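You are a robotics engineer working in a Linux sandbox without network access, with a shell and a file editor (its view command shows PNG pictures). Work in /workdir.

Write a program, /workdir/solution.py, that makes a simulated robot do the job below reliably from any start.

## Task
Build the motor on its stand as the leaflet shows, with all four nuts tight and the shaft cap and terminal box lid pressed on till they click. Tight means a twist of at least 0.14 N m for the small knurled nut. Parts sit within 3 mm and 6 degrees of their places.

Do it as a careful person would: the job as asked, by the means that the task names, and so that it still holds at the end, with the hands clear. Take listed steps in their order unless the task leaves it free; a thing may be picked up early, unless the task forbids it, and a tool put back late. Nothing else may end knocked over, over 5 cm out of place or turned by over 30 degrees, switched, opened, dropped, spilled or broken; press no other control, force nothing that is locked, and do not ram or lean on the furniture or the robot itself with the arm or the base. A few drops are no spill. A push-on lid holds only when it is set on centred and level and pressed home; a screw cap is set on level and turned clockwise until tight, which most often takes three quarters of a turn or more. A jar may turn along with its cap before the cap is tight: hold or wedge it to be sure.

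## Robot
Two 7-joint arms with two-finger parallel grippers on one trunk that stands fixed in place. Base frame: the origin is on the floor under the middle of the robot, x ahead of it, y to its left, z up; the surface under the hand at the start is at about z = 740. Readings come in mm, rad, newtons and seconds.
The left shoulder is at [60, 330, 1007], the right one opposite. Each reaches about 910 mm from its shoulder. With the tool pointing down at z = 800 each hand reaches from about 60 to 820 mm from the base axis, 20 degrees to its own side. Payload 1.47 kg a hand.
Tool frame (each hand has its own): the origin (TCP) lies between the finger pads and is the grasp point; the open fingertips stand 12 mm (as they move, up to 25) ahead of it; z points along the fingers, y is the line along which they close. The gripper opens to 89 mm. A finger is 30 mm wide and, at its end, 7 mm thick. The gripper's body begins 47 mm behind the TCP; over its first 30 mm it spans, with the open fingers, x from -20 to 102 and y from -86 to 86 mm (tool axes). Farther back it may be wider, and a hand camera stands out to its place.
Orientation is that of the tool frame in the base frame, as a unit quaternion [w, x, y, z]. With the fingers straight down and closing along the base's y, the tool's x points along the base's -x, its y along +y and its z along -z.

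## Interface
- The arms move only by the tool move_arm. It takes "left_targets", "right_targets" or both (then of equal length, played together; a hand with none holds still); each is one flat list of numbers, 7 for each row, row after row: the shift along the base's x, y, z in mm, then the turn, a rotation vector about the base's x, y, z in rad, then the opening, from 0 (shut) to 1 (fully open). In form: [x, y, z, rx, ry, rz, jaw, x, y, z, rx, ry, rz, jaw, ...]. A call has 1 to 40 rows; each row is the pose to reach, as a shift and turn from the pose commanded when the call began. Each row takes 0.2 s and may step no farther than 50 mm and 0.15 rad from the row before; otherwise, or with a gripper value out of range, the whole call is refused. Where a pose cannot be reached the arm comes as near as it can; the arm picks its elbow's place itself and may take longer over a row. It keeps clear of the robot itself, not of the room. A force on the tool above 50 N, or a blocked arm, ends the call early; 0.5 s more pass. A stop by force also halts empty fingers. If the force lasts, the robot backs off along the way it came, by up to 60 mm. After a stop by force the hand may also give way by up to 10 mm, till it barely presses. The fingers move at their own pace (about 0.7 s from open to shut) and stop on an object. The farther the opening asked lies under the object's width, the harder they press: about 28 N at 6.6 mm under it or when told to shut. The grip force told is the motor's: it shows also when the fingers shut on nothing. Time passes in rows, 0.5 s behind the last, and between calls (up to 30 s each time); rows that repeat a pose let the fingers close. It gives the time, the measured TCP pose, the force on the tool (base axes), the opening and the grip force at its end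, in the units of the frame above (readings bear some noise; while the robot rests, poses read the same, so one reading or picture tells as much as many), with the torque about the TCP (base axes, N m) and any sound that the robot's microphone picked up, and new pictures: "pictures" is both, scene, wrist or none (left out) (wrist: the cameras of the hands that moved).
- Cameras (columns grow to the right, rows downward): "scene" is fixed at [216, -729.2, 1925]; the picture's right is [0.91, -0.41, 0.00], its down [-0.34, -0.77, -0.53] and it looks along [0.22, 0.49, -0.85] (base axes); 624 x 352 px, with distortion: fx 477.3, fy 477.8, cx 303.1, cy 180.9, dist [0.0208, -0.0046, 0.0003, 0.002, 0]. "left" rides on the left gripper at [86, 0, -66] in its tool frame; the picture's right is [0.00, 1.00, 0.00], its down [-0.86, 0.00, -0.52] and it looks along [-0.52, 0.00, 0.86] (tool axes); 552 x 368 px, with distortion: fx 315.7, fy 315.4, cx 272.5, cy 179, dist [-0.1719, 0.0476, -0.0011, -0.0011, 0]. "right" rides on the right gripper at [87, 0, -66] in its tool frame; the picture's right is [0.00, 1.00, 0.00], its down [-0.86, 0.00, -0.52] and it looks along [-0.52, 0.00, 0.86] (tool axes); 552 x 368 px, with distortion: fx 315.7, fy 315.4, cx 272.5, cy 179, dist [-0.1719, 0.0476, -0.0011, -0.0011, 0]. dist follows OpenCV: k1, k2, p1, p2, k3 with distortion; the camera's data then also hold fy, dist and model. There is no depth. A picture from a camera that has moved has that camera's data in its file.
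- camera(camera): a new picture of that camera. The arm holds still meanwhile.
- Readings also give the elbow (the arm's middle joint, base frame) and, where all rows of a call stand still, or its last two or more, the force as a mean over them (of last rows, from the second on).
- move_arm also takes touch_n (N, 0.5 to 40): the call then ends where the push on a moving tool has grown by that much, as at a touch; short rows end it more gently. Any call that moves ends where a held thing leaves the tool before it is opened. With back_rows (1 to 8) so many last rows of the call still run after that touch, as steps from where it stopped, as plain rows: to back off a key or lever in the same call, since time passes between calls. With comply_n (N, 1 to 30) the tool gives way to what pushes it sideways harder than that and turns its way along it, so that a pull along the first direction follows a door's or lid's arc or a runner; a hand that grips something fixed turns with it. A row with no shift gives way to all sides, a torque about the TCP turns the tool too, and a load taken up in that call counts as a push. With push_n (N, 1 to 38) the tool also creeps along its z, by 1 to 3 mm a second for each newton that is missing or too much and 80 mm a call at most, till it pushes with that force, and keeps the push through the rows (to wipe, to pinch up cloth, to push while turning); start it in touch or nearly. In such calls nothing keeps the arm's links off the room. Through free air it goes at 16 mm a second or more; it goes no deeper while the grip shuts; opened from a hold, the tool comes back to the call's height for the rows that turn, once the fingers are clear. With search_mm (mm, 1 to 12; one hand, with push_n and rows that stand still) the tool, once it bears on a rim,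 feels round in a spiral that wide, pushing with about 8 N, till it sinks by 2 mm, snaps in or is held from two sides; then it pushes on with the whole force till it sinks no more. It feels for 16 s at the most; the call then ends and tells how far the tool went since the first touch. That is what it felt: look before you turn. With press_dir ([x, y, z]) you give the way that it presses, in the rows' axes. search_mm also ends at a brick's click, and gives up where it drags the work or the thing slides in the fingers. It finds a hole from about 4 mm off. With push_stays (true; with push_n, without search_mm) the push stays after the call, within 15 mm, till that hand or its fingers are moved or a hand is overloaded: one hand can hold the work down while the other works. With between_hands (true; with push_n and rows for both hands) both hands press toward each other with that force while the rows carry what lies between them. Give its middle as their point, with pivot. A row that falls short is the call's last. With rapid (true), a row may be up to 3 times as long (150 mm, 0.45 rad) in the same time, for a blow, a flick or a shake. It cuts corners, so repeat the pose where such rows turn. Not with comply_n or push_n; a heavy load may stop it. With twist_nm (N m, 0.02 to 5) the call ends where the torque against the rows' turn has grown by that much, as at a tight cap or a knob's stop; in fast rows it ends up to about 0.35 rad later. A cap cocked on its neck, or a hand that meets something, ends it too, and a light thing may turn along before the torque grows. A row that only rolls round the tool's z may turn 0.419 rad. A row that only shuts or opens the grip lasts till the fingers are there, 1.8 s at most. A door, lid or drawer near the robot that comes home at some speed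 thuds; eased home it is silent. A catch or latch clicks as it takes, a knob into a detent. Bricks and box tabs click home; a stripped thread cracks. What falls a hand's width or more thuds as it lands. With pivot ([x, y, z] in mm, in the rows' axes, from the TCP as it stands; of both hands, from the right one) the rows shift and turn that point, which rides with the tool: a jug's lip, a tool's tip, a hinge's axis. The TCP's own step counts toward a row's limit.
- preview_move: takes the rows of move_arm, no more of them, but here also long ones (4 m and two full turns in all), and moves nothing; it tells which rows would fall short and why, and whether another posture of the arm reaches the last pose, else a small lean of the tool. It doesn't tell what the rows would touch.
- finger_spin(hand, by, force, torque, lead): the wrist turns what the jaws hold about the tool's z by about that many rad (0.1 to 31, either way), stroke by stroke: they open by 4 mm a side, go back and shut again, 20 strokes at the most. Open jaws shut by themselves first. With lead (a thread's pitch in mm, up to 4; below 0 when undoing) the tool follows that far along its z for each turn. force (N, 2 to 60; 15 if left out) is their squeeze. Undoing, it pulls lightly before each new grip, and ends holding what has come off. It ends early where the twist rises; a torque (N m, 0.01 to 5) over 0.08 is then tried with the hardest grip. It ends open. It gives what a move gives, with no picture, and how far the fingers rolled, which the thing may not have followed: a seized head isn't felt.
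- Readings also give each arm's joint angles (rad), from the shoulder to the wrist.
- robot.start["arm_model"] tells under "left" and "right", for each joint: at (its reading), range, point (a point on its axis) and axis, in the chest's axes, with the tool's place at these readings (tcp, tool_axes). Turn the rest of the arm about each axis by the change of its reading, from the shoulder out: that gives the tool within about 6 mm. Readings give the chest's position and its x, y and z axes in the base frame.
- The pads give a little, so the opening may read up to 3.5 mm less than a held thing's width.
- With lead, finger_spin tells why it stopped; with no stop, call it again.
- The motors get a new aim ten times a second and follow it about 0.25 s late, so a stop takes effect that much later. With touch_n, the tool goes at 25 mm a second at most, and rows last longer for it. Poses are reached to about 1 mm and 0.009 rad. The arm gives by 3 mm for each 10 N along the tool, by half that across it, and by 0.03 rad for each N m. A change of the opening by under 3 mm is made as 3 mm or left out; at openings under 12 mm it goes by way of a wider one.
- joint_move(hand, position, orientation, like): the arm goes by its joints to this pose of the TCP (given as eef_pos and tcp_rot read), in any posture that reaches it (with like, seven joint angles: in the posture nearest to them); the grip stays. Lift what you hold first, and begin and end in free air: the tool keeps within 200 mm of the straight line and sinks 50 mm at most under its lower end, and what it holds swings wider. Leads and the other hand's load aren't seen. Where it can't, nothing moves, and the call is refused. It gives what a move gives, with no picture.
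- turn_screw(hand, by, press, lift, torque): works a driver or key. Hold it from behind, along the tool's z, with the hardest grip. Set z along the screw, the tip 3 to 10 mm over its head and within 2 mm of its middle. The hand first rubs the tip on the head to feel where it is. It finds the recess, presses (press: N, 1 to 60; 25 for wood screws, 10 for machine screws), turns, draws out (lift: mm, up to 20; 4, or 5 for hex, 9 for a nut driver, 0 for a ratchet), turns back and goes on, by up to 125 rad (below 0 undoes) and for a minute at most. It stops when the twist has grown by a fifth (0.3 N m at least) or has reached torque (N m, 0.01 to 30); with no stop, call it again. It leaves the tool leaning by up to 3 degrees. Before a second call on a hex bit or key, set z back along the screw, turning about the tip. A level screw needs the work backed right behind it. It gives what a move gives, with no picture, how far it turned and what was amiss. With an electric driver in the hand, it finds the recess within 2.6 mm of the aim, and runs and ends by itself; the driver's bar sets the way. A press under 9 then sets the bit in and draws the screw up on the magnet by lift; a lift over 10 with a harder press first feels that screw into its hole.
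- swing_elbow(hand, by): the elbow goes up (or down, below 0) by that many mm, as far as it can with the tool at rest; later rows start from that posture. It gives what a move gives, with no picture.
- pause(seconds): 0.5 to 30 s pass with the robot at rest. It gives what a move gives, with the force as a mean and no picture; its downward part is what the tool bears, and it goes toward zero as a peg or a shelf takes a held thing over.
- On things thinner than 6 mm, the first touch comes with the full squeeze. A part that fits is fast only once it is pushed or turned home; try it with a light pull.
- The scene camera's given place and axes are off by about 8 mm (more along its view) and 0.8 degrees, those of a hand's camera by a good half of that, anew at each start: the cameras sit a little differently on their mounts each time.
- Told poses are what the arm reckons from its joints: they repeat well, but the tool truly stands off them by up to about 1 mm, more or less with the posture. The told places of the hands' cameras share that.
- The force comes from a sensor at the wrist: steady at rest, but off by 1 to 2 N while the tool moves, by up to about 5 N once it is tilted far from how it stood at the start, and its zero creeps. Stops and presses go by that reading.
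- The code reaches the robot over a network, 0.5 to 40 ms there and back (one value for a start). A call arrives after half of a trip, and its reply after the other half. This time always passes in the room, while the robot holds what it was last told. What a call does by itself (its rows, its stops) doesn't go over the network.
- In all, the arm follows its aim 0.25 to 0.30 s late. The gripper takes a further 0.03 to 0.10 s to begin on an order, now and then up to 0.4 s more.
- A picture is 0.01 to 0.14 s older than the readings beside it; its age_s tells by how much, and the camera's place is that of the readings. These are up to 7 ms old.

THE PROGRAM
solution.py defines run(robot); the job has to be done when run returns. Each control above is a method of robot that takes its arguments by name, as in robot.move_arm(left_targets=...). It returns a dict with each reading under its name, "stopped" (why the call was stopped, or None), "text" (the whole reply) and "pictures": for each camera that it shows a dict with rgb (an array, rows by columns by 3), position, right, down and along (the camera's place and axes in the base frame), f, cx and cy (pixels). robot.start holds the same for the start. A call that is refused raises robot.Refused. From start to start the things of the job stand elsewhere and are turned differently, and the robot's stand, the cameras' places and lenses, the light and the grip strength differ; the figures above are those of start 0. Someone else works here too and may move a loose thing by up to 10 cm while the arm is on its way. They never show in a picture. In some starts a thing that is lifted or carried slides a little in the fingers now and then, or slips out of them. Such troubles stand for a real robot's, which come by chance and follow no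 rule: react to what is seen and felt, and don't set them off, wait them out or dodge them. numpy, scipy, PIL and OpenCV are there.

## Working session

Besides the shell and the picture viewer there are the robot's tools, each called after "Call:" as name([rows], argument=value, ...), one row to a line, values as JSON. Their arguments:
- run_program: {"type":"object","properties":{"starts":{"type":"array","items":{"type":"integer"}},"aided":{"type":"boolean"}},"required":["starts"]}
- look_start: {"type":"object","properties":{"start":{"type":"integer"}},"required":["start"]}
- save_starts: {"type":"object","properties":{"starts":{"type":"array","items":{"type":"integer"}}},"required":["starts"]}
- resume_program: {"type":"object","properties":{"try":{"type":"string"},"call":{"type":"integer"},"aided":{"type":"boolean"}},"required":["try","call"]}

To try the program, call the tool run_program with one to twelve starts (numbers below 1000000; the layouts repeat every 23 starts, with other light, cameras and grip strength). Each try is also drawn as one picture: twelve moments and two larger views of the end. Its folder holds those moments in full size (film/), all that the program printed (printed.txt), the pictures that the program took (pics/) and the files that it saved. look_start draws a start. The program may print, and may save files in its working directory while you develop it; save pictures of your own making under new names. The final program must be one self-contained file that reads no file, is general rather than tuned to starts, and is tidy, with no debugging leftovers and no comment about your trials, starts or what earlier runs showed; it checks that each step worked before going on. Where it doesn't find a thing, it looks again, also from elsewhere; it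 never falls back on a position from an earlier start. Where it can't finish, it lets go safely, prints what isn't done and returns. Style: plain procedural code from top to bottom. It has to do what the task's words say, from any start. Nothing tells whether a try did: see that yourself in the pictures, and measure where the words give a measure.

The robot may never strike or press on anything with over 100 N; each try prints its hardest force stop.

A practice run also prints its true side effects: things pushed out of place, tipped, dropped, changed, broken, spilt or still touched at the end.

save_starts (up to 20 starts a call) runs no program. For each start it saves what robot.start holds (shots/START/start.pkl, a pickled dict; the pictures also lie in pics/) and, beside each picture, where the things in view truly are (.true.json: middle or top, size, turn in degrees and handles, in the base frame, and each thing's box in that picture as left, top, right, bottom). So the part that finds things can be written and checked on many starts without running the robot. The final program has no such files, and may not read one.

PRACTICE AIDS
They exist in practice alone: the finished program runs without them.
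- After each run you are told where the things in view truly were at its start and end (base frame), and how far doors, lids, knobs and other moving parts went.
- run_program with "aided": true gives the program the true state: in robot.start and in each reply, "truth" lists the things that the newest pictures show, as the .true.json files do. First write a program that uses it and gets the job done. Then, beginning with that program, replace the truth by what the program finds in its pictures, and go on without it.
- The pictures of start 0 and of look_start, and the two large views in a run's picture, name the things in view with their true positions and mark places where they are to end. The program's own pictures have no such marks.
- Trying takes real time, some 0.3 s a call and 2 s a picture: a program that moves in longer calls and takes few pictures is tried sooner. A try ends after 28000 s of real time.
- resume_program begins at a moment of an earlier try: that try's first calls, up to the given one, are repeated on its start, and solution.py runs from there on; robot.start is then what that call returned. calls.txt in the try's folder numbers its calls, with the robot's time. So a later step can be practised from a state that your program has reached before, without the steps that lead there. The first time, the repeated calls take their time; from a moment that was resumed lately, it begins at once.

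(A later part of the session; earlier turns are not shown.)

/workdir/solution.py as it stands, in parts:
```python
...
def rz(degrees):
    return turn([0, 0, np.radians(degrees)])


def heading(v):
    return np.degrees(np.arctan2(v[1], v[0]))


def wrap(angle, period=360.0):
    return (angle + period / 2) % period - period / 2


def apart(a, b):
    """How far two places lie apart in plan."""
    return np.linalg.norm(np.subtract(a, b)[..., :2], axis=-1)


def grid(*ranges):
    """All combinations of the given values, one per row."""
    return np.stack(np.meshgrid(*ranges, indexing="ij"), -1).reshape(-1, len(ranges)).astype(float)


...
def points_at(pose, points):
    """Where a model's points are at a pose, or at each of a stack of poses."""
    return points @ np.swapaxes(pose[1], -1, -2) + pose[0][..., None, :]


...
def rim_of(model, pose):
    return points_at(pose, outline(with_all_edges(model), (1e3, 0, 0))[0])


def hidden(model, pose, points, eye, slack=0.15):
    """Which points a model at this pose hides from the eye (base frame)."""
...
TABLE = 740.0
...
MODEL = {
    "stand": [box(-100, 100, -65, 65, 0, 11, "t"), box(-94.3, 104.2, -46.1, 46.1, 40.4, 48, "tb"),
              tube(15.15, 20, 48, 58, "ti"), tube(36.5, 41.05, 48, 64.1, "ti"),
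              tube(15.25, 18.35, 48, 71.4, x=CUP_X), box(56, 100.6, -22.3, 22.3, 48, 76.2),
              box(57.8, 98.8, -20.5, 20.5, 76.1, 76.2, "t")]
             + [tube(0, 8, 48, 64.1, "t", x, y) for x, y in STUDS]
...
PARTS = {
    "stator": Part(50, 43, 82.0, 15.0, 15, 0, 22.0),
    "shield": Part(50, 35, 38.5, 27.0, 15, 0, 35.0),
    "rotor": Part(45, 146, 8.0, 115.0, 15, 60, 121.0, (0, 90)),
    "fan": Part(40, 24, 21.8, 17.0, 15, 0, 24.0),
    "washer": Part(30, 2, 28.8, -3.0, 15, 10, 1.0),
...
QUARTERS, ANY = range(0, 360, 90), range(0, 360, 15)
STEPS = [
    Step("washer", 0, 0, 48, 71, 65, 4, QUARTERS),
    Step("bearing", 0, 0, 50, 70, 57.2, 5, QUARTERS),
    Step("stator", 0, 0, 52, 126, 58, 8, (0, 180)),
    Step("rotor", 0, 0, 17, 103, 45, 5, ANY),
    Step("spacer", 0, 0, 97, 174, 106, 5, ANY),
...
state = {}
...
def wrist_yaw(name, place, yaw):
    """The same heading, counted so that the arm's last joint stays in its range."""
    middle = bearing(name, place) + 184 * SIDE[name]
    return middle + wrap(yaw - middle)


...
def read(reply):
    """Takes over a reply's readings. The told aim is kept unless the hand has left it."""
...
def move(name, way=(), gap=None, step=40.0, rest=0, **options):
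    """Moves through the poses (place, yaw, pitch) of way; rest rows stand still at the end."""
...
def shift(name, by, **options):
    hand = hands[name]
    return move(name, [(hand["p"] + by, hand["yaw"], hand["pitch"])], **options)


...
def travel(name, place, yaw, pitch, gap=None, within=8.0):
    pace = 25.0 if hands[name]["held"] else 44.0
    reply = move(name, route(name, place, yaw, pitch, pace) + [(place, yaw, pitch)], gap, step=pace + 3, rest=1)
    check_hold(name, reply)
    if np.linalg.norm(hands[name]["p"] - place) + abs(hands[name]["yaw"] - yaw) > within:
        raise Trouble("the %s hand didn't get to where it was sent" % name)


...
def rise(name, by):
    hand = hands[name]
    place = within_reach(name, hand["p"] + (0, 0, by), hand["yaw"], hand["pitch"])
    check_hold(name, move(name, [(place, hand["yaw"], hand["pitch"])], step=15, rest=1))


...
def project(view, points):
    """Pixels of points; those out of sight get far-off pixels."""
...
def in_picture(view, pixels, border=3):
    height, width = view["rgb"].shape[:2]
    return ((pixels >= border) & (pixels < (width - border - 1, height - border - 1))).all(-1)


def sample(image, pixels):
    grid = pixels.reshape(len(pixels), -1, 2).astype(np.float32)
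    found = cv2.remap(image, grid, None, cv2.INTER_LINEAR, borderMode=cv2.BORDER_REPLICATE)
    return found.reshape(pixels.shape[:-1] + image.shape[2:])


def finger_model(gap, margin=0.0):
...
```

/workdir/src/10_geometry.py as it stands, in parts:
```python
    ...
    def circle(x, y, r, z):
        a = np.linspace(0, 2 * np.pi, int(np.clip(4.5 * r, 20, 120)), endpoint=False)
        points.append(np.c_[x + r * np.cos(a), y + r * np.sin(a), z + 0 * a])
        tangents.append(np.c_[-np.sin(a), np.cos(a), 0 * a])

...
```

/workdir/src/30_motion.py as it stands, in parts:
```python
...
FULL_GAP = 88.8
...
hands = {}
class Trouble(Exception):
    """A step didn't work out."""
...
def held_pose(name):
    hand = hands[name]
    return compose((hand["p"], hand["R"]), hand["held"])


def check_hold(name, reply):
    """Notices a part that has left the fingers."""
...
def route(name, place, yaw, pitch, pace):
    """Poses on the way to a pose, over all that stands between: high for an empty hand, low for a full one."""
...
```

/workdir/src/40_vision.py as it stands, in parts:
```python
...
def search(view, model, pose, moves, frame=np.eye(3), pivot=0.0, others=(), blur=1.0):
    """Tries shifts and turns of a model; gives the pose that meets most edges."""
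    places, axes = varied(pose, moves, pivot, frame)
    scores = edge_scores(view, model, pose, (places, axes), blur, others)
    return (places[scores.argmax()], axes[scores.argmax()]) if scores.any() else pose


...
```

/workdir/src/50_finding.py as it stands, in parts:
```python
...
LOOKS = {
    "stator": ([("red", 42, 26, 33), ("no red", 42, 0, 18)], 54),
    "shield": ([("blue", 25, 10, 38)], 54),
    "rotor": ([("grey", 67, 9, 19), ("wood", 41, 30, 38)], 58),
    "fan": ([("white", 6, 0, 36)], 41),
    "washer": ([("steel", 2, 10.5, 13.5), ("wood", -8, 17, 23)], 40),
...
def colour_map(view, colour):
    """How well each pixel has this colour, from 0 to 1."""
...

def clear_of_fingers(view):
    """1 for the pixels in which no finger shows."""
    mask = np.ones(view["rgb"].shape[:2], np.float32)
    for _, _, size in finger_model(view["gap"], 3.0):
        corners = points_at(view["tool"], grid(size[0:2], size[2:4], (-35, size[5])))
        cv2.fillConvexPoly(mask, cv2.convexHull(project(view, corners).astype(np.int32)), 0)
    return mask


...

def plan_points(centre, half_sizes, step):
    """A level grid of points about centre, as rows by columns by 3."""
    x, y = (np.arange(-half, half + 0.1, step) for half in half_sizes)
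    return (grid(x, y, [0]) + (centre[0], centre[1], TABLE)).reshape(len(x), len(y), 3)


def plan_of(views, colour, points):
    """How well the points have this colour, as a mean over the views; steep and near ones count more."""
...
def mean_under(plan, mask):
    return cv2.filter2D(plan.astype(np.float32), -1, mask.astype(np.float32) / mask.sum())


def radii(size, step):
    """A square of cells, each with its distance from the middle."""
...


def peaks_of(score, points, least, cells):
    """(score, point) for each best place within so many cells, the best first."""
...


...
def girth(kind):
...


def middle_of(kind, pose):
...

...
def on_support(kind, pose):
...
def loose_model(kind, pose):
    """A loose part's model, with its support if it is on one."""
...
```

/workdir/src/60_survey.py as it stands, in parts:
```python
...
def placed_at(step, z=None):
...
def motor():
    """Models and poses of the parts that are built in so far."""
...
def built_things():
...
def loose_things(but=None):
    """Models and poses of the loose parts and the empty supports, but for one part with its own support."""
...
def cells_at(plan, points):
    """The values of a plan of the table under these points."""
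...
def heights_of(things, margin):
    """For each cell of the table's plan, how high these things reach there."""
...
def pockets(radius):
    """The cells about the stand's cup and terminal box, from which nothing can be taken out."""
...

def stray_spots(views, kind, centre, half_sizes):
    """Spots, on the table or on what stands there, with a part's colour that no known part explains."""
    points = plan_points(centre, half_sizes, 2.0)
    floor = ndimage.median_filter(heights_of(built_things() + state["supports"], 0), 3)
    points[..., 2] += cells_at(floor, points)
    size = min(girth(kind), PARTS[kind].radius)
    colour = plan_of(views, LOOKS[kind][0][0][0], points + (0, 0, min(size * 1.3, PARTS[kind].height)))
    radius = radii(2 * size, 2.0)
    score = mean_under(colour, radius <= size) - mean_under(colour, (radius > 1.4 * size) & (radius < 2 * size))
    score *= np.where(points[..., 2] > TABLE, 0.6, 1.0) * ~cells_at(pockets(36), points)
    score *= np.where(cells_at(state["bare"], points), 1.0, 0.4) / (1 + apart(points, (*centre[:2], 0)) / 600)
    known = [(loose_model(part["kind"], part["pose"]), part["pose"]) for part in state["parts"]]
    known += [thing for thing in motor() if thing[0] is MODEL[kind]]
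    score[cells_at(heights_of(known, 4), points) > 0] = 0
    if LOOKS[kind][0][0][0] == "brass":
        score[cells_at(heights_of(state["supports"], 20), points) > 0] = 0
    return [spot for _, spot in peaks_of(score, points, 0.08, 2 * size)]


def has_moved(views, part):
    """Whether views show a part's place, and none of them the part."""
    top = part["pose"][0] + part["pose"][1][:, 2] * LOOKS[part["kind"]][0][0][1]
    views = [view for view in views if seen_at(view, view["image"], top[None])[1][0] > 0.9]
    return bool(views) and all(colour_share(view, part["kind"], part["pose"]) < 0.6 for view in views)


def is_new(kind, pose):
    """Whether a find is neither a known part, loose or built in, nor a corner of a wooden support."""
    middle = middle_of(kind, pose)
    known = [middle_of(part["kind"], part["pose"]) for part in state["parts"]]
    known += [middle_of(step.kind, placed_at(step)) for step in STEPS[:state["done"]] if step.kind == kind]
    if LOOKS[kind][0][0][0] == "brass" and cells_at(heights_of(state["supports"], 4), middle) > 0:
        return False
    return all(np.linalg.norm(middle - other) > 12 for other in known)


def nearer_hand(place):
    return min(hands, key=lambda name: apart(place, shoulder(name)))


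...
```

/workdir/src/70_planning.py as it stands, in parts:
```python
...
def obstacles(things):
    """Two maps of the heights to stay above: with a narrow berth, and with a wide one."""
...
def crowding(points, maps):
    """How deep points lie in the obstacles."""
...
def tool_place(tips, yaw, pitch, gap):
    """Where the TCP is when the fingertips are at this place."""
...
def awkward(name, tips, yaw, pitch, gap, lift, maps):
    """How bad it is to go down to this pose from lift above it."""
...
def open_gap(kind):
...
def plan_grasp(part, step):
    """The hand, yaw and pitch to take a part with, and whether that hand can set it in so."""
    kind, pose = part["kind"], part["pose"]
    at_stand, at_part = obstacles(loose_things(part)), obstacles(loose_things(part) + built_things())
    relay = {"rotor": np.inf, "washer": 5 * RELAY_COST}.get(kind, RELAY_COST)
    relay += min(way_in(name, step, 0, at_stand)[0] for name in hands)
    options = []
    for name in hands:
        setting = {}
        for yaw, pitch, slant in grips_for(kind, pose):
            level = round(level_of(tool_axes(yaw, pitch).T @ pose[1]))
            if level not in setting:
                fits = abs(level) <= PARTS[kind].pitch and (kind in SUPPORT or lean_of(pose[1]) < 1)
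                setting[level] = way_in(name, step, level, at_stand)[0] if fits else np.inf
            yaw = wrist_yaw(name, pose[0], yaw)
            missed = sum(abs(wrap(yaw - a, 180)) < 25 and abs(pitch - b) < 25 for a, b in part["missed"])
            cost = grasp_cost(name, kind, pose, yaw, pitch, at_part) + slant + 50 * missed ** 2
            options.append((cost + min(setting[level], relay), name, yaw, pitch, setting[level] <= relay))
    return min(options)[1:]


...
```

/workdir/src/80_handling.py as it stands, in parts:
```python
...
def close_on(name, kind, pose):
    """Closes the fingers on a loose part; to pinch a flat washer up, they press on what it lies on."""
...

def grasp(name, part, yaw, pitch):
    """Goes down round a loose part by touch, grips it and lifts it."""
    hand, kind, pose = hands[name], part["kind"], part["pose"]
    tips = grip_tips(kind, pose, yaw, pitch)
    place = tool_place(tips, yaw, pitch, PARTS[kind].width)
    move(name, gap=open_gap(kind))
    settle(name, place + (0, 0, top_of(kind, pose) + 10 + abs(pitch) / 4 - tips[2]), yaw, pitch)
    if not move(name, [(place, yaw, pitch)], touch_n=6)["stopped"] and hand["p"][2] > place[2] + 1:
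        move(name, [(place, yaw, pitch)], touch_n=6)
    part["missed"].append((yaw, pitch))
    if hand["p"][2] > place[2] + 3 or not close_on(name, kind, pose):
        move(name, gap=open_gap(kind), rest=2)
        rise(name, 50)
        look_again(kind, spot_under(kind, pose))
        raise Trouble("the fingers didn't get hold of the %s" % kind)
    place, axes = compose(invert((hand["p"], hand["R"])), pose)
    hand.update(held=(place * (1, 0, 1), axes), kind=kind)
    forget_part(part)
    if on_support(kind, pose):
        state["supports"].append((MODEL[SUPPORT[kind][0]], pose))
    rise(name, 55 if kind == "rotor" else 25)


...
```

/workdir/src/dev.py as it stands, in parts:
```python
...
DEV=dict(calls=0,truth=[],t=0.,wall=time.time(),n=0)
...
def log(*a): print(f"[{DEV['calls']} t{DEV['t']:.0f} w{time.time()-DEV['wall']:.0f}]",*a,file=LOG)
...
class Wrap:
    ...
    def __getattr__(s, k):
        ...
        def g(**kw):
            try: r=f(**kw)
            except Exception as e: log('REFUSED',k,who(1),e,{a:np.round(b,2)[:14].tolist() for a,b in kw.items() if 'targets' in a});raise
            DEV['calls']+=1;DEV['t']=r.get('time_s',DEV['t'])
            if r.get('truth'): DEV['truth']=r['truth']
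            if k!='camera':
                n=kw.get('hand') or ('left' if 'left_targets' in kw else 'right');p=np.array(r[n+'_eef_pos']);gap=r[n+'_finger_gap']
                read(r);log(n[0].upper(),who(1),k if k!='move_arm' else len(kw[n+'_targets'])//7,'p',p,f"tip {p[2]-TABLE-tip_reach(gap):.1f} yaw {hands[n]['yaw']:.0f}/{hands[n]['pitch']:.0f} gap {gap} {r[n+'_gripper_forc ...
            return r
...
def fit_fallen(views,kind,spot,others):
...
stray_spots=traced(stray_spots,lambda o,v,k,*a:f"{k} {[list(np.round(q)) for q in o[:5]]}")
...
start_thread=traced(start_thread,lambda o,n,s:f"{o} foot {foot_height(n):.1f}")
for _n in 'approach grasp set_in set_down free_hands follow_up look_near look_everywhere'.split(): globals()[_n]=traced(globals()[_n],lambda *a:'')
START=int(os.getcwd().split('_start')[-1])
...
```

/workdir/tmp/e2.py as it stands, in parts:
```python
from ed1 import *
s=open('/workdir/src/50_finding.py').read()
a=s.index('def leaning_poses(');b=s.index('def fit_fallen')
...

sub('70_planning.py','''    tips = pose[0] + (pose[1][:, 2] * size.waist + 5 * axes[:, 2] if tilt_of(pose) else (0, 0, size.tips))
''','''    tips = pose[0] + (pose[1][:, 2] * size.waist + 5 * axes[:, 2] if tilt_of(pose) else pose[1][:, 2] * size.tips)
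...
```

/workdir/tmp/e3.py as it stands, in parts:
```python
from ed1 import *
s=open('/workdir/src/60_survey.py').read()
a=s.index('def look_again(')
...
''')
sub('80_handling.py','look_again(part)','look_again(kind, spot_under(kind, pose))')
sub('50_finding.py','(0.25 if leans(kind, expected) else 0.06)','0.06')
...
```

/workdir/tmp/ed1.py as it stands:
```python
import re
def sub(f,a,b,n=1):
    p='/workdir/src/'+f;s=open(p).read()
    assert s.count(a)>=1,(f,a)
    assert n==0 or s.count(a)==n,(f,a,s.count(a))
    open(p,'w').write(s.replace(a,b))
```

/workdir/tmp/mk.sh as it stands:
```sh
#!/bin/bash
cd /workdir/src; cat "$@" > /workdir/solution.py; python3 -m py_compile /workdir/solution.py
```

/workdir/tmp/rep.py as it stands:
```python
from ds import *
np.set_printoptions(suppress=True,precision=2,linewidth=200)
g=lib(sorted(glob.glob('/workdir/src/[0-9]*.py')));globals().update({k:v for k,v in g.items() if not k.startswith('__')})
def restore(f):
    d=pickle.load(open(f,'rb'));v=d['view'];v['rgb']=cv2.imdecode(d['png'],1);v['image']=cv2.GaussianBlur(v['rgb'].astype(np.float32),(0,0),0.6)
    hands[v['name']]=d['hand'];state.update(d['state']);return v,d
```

```bash
cd /workdir/tmp && cat > e4.py <<'EOF'
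from ed1 import *
s=open('/workdir/src/50_finding.py').read()
a=s.index('def clear_of_fingers(');b=s.index('def plan_points')
s=s[:a]+'''def open_pixels(view):
    """1 for the pixels in which no finger shows, nor anything that the view is to ignore."""
    mask = np.ones(view["rgb"].shape[:2], np.float32)
    fingers = [grid(size[0:2], size[2:4], (-35, size[5])) for _, _, size in finger_model(view["gap"], 3.0)]
    for corners in [points_at(view["tool"], finger) for finger in fingers] + view.get("ignore", []):
        cv2.fillConvexPoly(mask, cv2.convexHull(project(view, corners).astype(np.int32)), 0)
    return mask


def seen_at(view, image, points):
    """An image's values at points in the room, and whether the view shows each point."""
    pixels = project(view, points)
    return sample(image, pixels), in_picture(view, pixels) * sample(open_pixels(view), pixels)


'''+s[b:]
open('/workdir/src/50_finding.py','w').write(s)
s=open('/workdir/src/60_survey.py').read()
a=s.index('def stray_spots(');b=s.index('def has_moved')
s=s[:a]+'''def stray_spots(views, kind, centre, half_sizes):
    """Spots, on the table or on what stands there, with a part's colour that no known thing explains."""
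    colour, size = LOOKS[kind][0][0][0], min(girth(kind), PARTS[kind].radius)
    known = [(loose_model(part["kind"], part["pose"]), part["pose"]) for part in state["parts"]]
    known += [thing for thing in motor() if thing[0] is MODEL[kind]] + state["supports"] * (colour == "brass")
    rims = [rim + 3 * np.sign(rim - rim.mean(0)) for rim in (rim_of(*thing) for thing in known)]
    points = plan_points(centre, half_sizes, 2.0)
    points[..., 2] += cells_at(ndimage.median_filter(heights_of(built_things() + state["supports"], 0), 3), points)
    plan = plan_of([dict(view, ignore=rims) for view in views], colour,
                   points + (0, 0, min(size * 1.3, PARTS[kind].height)))
    radius = radii(2 * size, 2.0)
    score = mean_under(plan, radius <= size) - mean_under(plan, (radius > 1.4 * size) & (radius < 2 * size))
    score *= np.where(points[..., 2] > TABLE, 0.6, 1.0) * ~cells_at(pockets(36), points)
    score *= np.where(cells_at(state["bare"], points), 1.0, 0.4) / (1 + apart(points, (*centre[:2], 0)) / 600)
    return [spot for _, spot in peaks_of(score, points, 0.08, 2 * size)]


'''+s[b:]
a=s.index('def is_new(');b=s.index('def nearer_hand')
s=s[:a]+'''def is_new(kind, pose):
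    """Whether a find is neither a known part, nor inside of one or of the stand, nor a corner of a wooden support."""
    middle, rim = middle_of(kind, pose), rim_of(MODEL[kind], pose)
    known = [middle_of(part["kind"], part["pose"]) for part in state["parts"]]
    known += [middle_of(step.kind, placed_at(step)) for step in STEPS[:state["done"]] if step.kind == kind]
    solids = built_things() + [(MODEL[part["kind"]], part["pose"]) for part in state["parts"]]
    if LOOKS[kind][0][0][0] == "brass" and cells_at(heights_of(state["supports"], 4), middle) > 0:
        return False
    return (all(np.linalg.norm(middle - other) > 12 for other in known)
            and all(hidden(*solid, rim, rim + 0.01, 1.5).mean() < 0.12 for solid in solids))


'''+s[b:]
open('/workdir/src/60_survey.py','w').write(s)
sub('70_planning.py','abs(pitch - b) < 25 for a, b','abs(pitch - b) < 15 for a, b')
sub('80_handling.py','''def grasp(name, part, yaw, pitch):''','''def draw_clear(name, part):
    """Sets the shut fingertips on a part that is hemmed in, and draws it toward the open."""
    maps, rim = obstacles(loose_things(part) + built_things()), rim_of(MODEL[part["kind"]], part["pose"])
    top = rim[rim[:, 2] > rim[:, 2].max() - 1].mean(0)
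    way = min((rz(angle) @ (30, 0, 0) for angle in ANY),
              key=lambda way: sum(crowding(rim + way * share, maps) for share in (0.4, 0.8, 1.4)))
    poses = [(wrist_yaw(name, top, heading(way) + yaw), pitch) for yaw, pitch in grid(QUARTERS, range(-30, 31, 10))]
    yaw, pitch = min(poses, key=lambda pose: awkward(name, top, *pose, 0, 30, maps) + abs(pose[1])
                     + abs(wrap(pose[0] - heading(way), 180)) / 9)
    travel(name, tool_place(top + (0, 0, 30), yaw, pitch, 0), yaw, pitch, 0)
    if shift(name, (0, 0, -38), touch_n=4)["stopped"]:
        shift(name, (0, 0, -2))
        shift(name, way, touch_n=20, step=4)
    rise(name, 50)


def grasp(name, part, yaw, pitch):''')
sub('80_handling.py','''    if hand["p"][2] > place[2] + 3 or not close_on(name, kind, pose):
        move(name, gap=open_gap(kind), rest=2)
        rise(name, 50)
''','''    blocked = hand["p"][2] > place[2] + 3
    if blocked or not close_on(name, kind, pose):
        move(name, gap=open_gap(kind), rest=2)
        rise(name, 50)
        if blocked and len(part["missed"]) > 1 and not on_support(kind, pose):
            draw_clear(name, part)
''')
sub('dev.py',"""            DEV['calls']+=1;""","""            if time.time()-DEV['wall']>DEV.get('cap',5400): log('WALL CAP');raise SystemError('cap')
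            DEV['calls']+=1;""")
sub('dev.py',"'approach grasp set_in","'draw_clear approach grasp set_in")
EOF
python3 e4.py; cd ../src; ../tmp/mk.sh [0-9]*.py; python3 ../tmp/undef.py ../solution.py | grep -v "unused local"; cd ../tmp; cat > t14.py <<'EOF'
from rep import *
import time
def load(run,calls):
    V=[restore(f) for f in (f'/workdir/runs/{run}/dbg/{c:04d}.pkl' for c in calls) if os.path.exists(f)]
    return [v for v,d in V],V[-1][1]
import os
ck=pickle.load(open(sorted(glob.glob('/workdir/runs/031_start302/ck_*'))[0],'rb'))['state']
for k in('cells','bare','others'): state[k]=ck[k]
for kind,calls,c in (('washer',range(80,86),(694,192,740)),('bearing',range(311,317),(687,140,740))):
    views,d=load('031_start302',calls);t=time.time()
    print(kind,len(views),[s.round().tolist() for s in stray_spots(views,kind,np.array(c,float),(190,190))[:6]],time.time()-t)
for kind,calls,c in (('washer',range(92,99),(687.9,182.6,740)),('bearing',range(317,323),(597,256,740)),('bearing',range(323,330),(585,306,740)),('bearing',range(330,337),(689,140,788))):
    views,d=load('031_start302',calls)
    p,q=fit_fallen(views,kind,np.array(c,float),built_things());print(kind,q,middle_of(kind,p),is_new(kind,p))
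EOF
python3 t14.py
```

```text
unused globals {'run'}
washer 2 [[688.0, 182.0, 740.0], [616.0, 208.0, 740.0], [658.0, 298.0, 740.0], [782.0, 242.0, 740.0], [562.0, 232.0, 740.0], [818.0, 218.0, 740.0]] 0.11092448234558105
bearing 2 [[689.0, 142.0, 788.0]] 0.11217236518859863
washer 0.3631199929104001 [691.67 169.66 741.  ] False
bearing 0.479852619375648 [618.82 240.76 783.55] False
bearing 0.5089939819072217 [591.76 287.83 785.19] False
bearing 0.8568234477727171 [687.92 138.51 801.26] True
```

```bash
cd /workdir/tmp; cat > t15.py <<'EOF'
from rep import *
import os
V=[restore(f) for f in (f'/workdir/runs/031_start302/dbg/{c:04d}.pkl' for c in range(80,86)) if os.path.exists(f)]
rows=[]
for v,d in V:
    im=v['rgb'][:,:,::-1].copy();u=project(v,np.array([[707,284,741.]]))[0].astype(int)
    m=cv2.cvtColor((colour_map(v,'steel')*255).astype(np.uint8),cv2.COLOR_GRAY2BGR)
    for x in(im,m): cv2.circle(x,tuple(map(int,u)),24,(0,255,255),1)
    rows.append(np.hstack([im,m]))
cv2.imwrite('o.jpg',np.vstack(rows))
EOF
python3 t15.py
```

```text
(no output)
```

View /workdir/tmp/o.jpg

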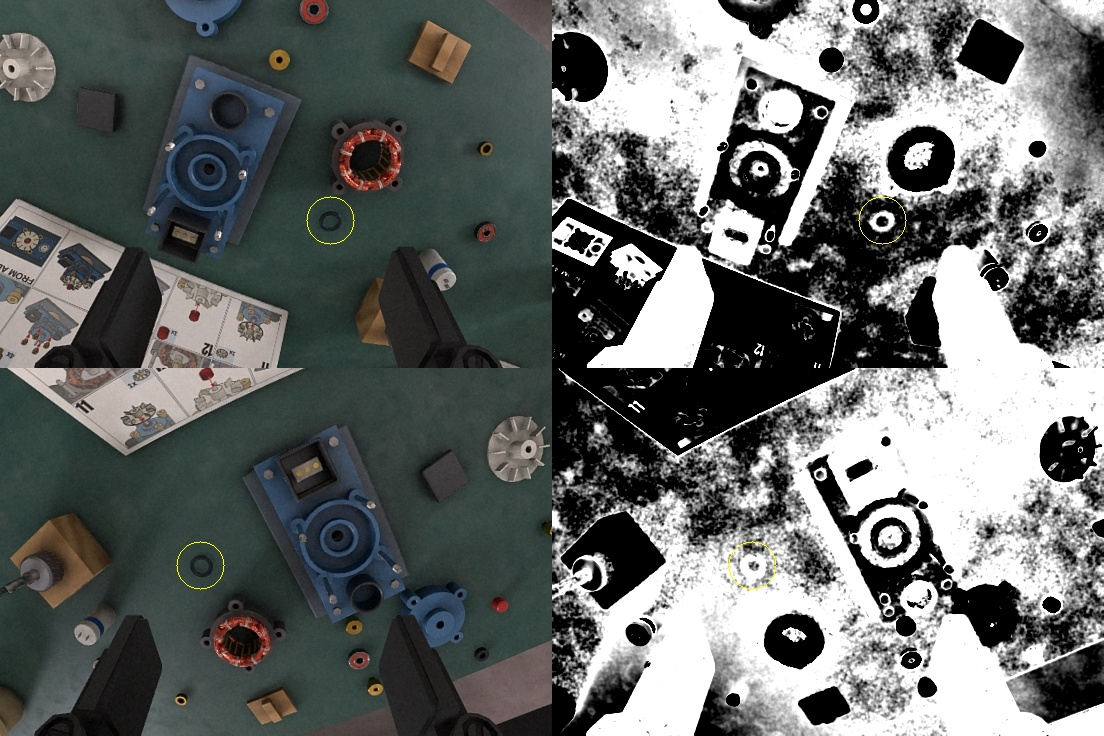

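```bash
cd /workdir/tmp; cat > t16.py <<'EOF'
from rep import *
import os,re
def variants(views,centre,half):
    points=plan_points(centre,half,2.0)+(0,0,2)
    known=[(loose_model(p["kind"],p["pose"]),p["pose"]) for p in state["parts"]]
    rims=[rim+3*np.sign(rim-rim.mean(0)) for rim in (rim_of(*t) for t in known)]
    for v in views:
        v['sxt']=colour_map(v,'steel')*(1-colour_map(v,'table'))
        L=np.log(cv2.GaussianBlur(v['image'],(0,0),.6)+12)
        v['con']=np.clip(np.linalg.norm(L-np.log(cv2.medianBlur(v['rgb'],21)+12.),axis=2)/0.3,0,1).astype(np.float32)
    V=[dict(v,ignore=rims) for v in views];r=radii(29,2.0);out={}
    for c in('steel','sxt','con'):
        plan=plan_of(V,c,points)
        out[c+' blob']=mean_under(plan,r<=14.4)-mean_under(plan,(r>20)&(r<29))
        out[c+' ring']=mean_under(plan,(r>10)&(r<14))-np.maximum(mean_under(plan,r<7),mean_under(plan,(r>17)&(r<23)))
    return points,out
for d in sorted(glob.glob('/workdir/runs/0[23]*_start*')):
    if not os.path.exists(d+'/log.txt'): continue
    n=0
    for l in open(d+'/log.txt'):
        if 'stray_spots washer' in l and n<2:
            c=int(l[1:].split()[0]);fs=[f for f in (f'{d}/dbg/{k:04d}.pkl' for k in range(c-6,c+1)) if os.path.exists(f)][-2:]
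            try: V=[restore(f) for f in fs]
            except Exception as e: continue
            T=[t for v,dd in V for t in dd['truth'] if t['name']=='preload washer']
            if not T or len(V)<2 or T[0]['centre'][2]>745: continue
            n+=1;t=np.array(T[0]['centre']);
            try: points,out=variants([v for v,_ in V],t+(30,40,0),(190,190))
            except Exception as e: print(d,e);continue
            s=''
            for k,sc in out.items():
                P=peaks_of(sc,points,0.02,29);rank=[i for i,(a,p) in enumerate(P) if apart(p,t)<8]
                s+=f" | {k} {rank[0] if rank else '-'} {P[rank[0]][0] if rank else 0:.2f}/{max(a for a,p in P if apart(p,t)>8):.2f}"
            print(d[14:],c,s)
EOF
python3 t16.py
```

```text
022_start201 51  | steel blob - 0.00/0.53 | steel ring 0 0.36/0.28 | sxt blob 4 0.38/0.57 | sxt ring 0 0.79/0.31 | con blob 0 0.57/0.45 | con ring 0 0.66/0.47
024_start201 52  | steel blob 6 0.38/0.57 | steel ring 6 0.20/0.37 | sxt blob 5 0.43/0.57 | sxt ring 0 0.83/0.37 | con blob 0 0.62/0.36 | con ring 0 0.55/0.29
025_start201 52  | steel blob 3 0.50/0.60 | steel ring 1 0.28/0.49 | sxt blob 4 0.42/0.57 | sxt ring 0 0.83/0.48 | con blob 0 0.62/0.38 | con ring 0 0.57/0.28
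026_start201 52  | steel blob 2 0.49/0.58 | steel ring 1 0.26/0.26 | sxt blob 5 0.40/0.57 | sxt ring 0 0.76/0.26 | con blob 0 0.61/0.37 | con ring 0 0.59/0.31
027_start211 52  | steel blob 1 0.49/0.50 | steel ring 0 0.43/0.32 | sxt blob 3 0.45/0.55 | sxt ring 0 0.88/0.32 | con blob 0 0.67/0.42 | con ring 0 0.47/0.31
027_start211 70  | steel blob 0 0.55/0.49 | steel ring 0 0.45/0.29 | sxt blob 2 0.44/0.54 | sxt ring 0 0.87/0.29 | con blob 0 0.68/0.43 | con ring 0 0.46/0.27
031_start302 85  | steel blob 21 0.38/0.63 | steel ring 0 0.57/0.25 | sxt blob 5 0.46/0.63 | sxt ring 0 0.89/0.22 | con blob 0 0.67/0.44 | con ring 0 0.51/0.28
031_start302 144  | steel blob 0 0.63/0.56 | steel ring 0 0.84/0.44 | sxt blob 0 0.47/0.39 | sxt ring 0 0.88/0.26 | con blob 0 0.64/0.41 | con ring 0 0.54/0.30
```

```bash
cd /workdir/tmp; cat > e5.py <<'EOF'
from ed1 import *
sub('60_survey.py','''    plan = plan_of([dict(view, ignore=rims) for view in views], colour,
                   points + (0, 0, min(size * 1.3, PARTS[kind].height)))
    radius = radii(2 * size, 2.0)
    score = mean_under(plan, radius <= size) - mean_under(plan, (radius > 1.4 * size) & (radius < 2 * size))
''','''    views, tops = [dict(view, ignore=rims) for view in views], points + (0, 0, min(size * 1.3, PARTS[kind].height))
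    plan, radius = plan_of(views, colour, tops) * plan_of(views, "no table", tops), radii(2 * size, 2.0)
    score = mean_under(plan, radius <= size) - mean_under(plan, (radius > 1.4 * size) & (radius < 2 * size))
    if kind == "washer":
        score += mean_under(plan, radius <= size) - 1.6 * mean_under(plan, radius < 8)
''')
EOF
python3 e5.py; cat > t17.py <<'EOF'
from rep import *
import os,re
for d in sorted(glob.glob('/workdir/runs/0[23]*_start*')):
    if not os.path.exists(d+'/log.txt'): continue
    seen=set()
    for l in open(d+'/log.txt'):
        m=re.search(r'stray_spots (\w+)',l)
        if not m or m.group(1) in seen: continue
        kind=m.group(1);seen.add(kind)
        c=int(l[1:].split()[0]);fs=[f for f in (f'{d}/dbg/{k:04d}.pkl' for k in range(c-6,c+1)) if os.path.exists(f)][-2:]
        try:
            ck=pickle.load(open(sorted(glob.glob(d+'/ck_*'))[0],'rb'))['state']
            for k in('cells','bare','others'): state[k]=ck[k]
            V=[restore(f) for f in fs]
            T=[t for v,dd in V for t in dd['truth'] if kind in t['name'] and 'rest' not in t['name']]
            T=[t for t in T if all(apart(t['centre'],middle_of(p['kind'],p['pose']))>8 for p in state['parts']) and all(np.linalg.norm(t['centre']-middle_of(s.kind,placed_at(s)))>8 for s in STEPS[:state['done']])]
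            if not T: continue
            t=np.array(T[0]['centre'],float)
            S=stray_spots([v for v,_ in V],kind,t+(30,40,0),(190,190))
            rank=[i for i,p in enumerate(S) if apart(p,t)<14+30*(kind in('rotor','stator','shield'))]
            print(d[14:],c,kind,t[2]-740,T[0]['tilt'],'rank',rank[:1],'of',len(S))
        except Exception as e: pass
EOF
python3 t17.py
```

```text
021_start55 84 stator 22.0 0 rank [0] of 1
021_start56 135 bearing 4.0 0 rank [0] of 2
021_start56 354 cap 9.0 90 rank [0] of 1
021_start59 263 nut 10.0 0 rank [0] of 1
021_start60 126 bearing 4.0 0 rank [0] of 1
021_start61 118 spacer 4.0 0 rank [0] of 1
021_start63 327 seal 4.0 0 rank [0] of 5
021_start72 97 bearing 4.0 0 rank [0] of 1
021_start72 393 nut 118.0 90 rank [0] of 2
021_start85 135 bearing 4.0 0 rank [0] of 3
021_start85 362 fan 296.0 1 rank [] of 1
022_start200 101 rotor 73.0 0 rank [0] of 6
022_start200 343 seal 10.0 90 rank [0] of 13
022_start201 51 washer 1.0 0 rank [0] of 7
022_start201 186 stator 41.0 90 rank [0] of 1
022_start202 89 stator 22.0 0 rank [0] of 1
022_start202 169 shield 40.0 29 rank [0] of 1
022_start203 108 rotor 82.0 0 rank [1] of 3
022_start203 141 spacer 4.0 0 rank [0] of 1
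022_start203 384 cap 7.0 0 rank [0] of 1
022_start204 51 washer 62.0 15 rank [] of 5
022_start205 93 stator 82.0 25 rank [0] of 1
022_start59 150 bearing 4.0 0 rank [0] of 1
022_start72 132 rotor 82.0 0 rank [0] of 3
022_start72 213 nut 58.0 180 rank [] of 0
022_start81 155 shield 17.0 0 rank [0] of 1
022_start81 213 nut 10.0 0 rank [0] of 1
022_start85 163 shield 17.0 0 rank [0] of 1
024_start201 52 washer 1.0 0 rank [0] of 10
025_start201 52 washer 1.0 0 rank [0] of 10
026_start201 52 washer 1.0 0 rank [0] of 6
027_start110 341 nut 10.0 0 rank [0] of 1
027_start110 401 seal 4.0 0 rank [0] of 8
027_start111 102 rotor 82.0 0 rank [0] of 4
027_start111 161 shield 17.0 0 rank [0] of 2
027_start112 140 bearing 4.0 0 rank [0] of 1
027_start115 121 spacer 4.0 0 rank [0] of 1
027_start117 248 nut 10.0 0 rank [0] of 1
027_start117 331 seal 4.0 0 rank [0] of 15
027_start117 380 cap 9.0 90 rank [0] of 1
027_start117 450 capacitor 31.0 0 rank [0] of 12
027_start211 52 washer 1.0 0 rank [0] of 7
027_start211 490 seal 4.0 180 rank [0] of 19
027_start211 560 lid 8.0 0 rank [0] of 6
027_start212 175 nut 10.0 0 rank [0] of 1
027_start212 347 fan 12.0 0 rank [0] of 2
027_start212 421 capacitor 31.0 0 rank [0] of 9
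027_start213 71 bearing 4.0 0 rank [0] of 2
027_start213 332 seal 4.0 0 rank [0] of 11
027_start213 387 cap 7.0 0 rank [0] of 1
027_start214 149 bearing 4.0 0 rank [0] of 3
027_start214 195 nut 10.0 0 rank [0] of 4
029_start1005 368 lid 8.0 0 rank [0] of 5
029_start1006 61 bearing 4.0 0 rank [0] of 1
031_start301 67 bearing 4.0 0 rank [0] of 2
031_start302 85 washer 1.0 0 rank [0] of 8
031_start302 316 bearing 61.0 42 rank [0] of 1
031_start302 478 stator 22.0 180 rank [0] of 1
```

```bash
cd /workdir/tmp; cat > inject_rand.py <<'EOF'
import random
RND=random.Random(START)
DEV['goon']=True;DEV['cap']=6300
DROPS={i:RND.random() for i,s in enumerate(STEPS) if RND.random()<(0.45 if s.kind=='nut' else 0.7)}
_travel=travel;_call=call
def call(control,**kw):
    if 'openlast' in DEV:
        key=[k for k in kw if 'targets' in k][0];rows=np.array(kw[key]).reshape(-1,7)
        rows[-3:,6]=DEV.pop('openlast');kw[key]=rows.ravel().tolist()
    return _call(control,**kw)
def travel(name,place,yaw,pitch,gap=None,within=8.):
    h=hands[name]
    if h['held'] and state['done'] in DROPS:
        f=DROPS.pop(state['done'])
        R=route(name,place,yaw,pitch,25.)
        if len(R)>3:
            P=np.array([h['p']]+[r[0] for r in R]);S=np.cumsum(np.linalg.norm(np.diff(P,axis=0),axis=1))
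            D=60+f*(min(450,S[-1]-10)-60);k=int(np.searchsorted(S,D))
            if k>8: move(name,R[:k-4],step=28)
            DEV['openlast']=min(h['gap']+8,88.8)/88.8
            move(name,R[(k-4 if k>8 else 0):k+1],step=28)
            p=held_pose(name)[0];log('INJECT TROUBLE drop',h['kind'],f'h{p[2]-740:.0f} s{apart(p,state["stand"][0]):.0f}')
            check_hold(name,move(name,gap=h['jaw']*FULL_GAP,rest=2))
    return _travel(name,place,yaw,pitch,gap,within)
_bring=bring
def bring(step):
    DEV['br',state['done']]=DEV.get(('br',state['done']),0)+1
    if DEV['br',state['done']]>(14 if step.kind=='washer' else 8): raise Trouble("dev limit wasn't found wasn't found")
    _bring(step)
EOF
cp inject_rand.py inject.py; cd ../src; ../tmp/mk.sh [0-9]*.py dev.py; df -h /workdir | tail -1
```

```text
/dev/vda        252G  7.1G   75G   9% /
```

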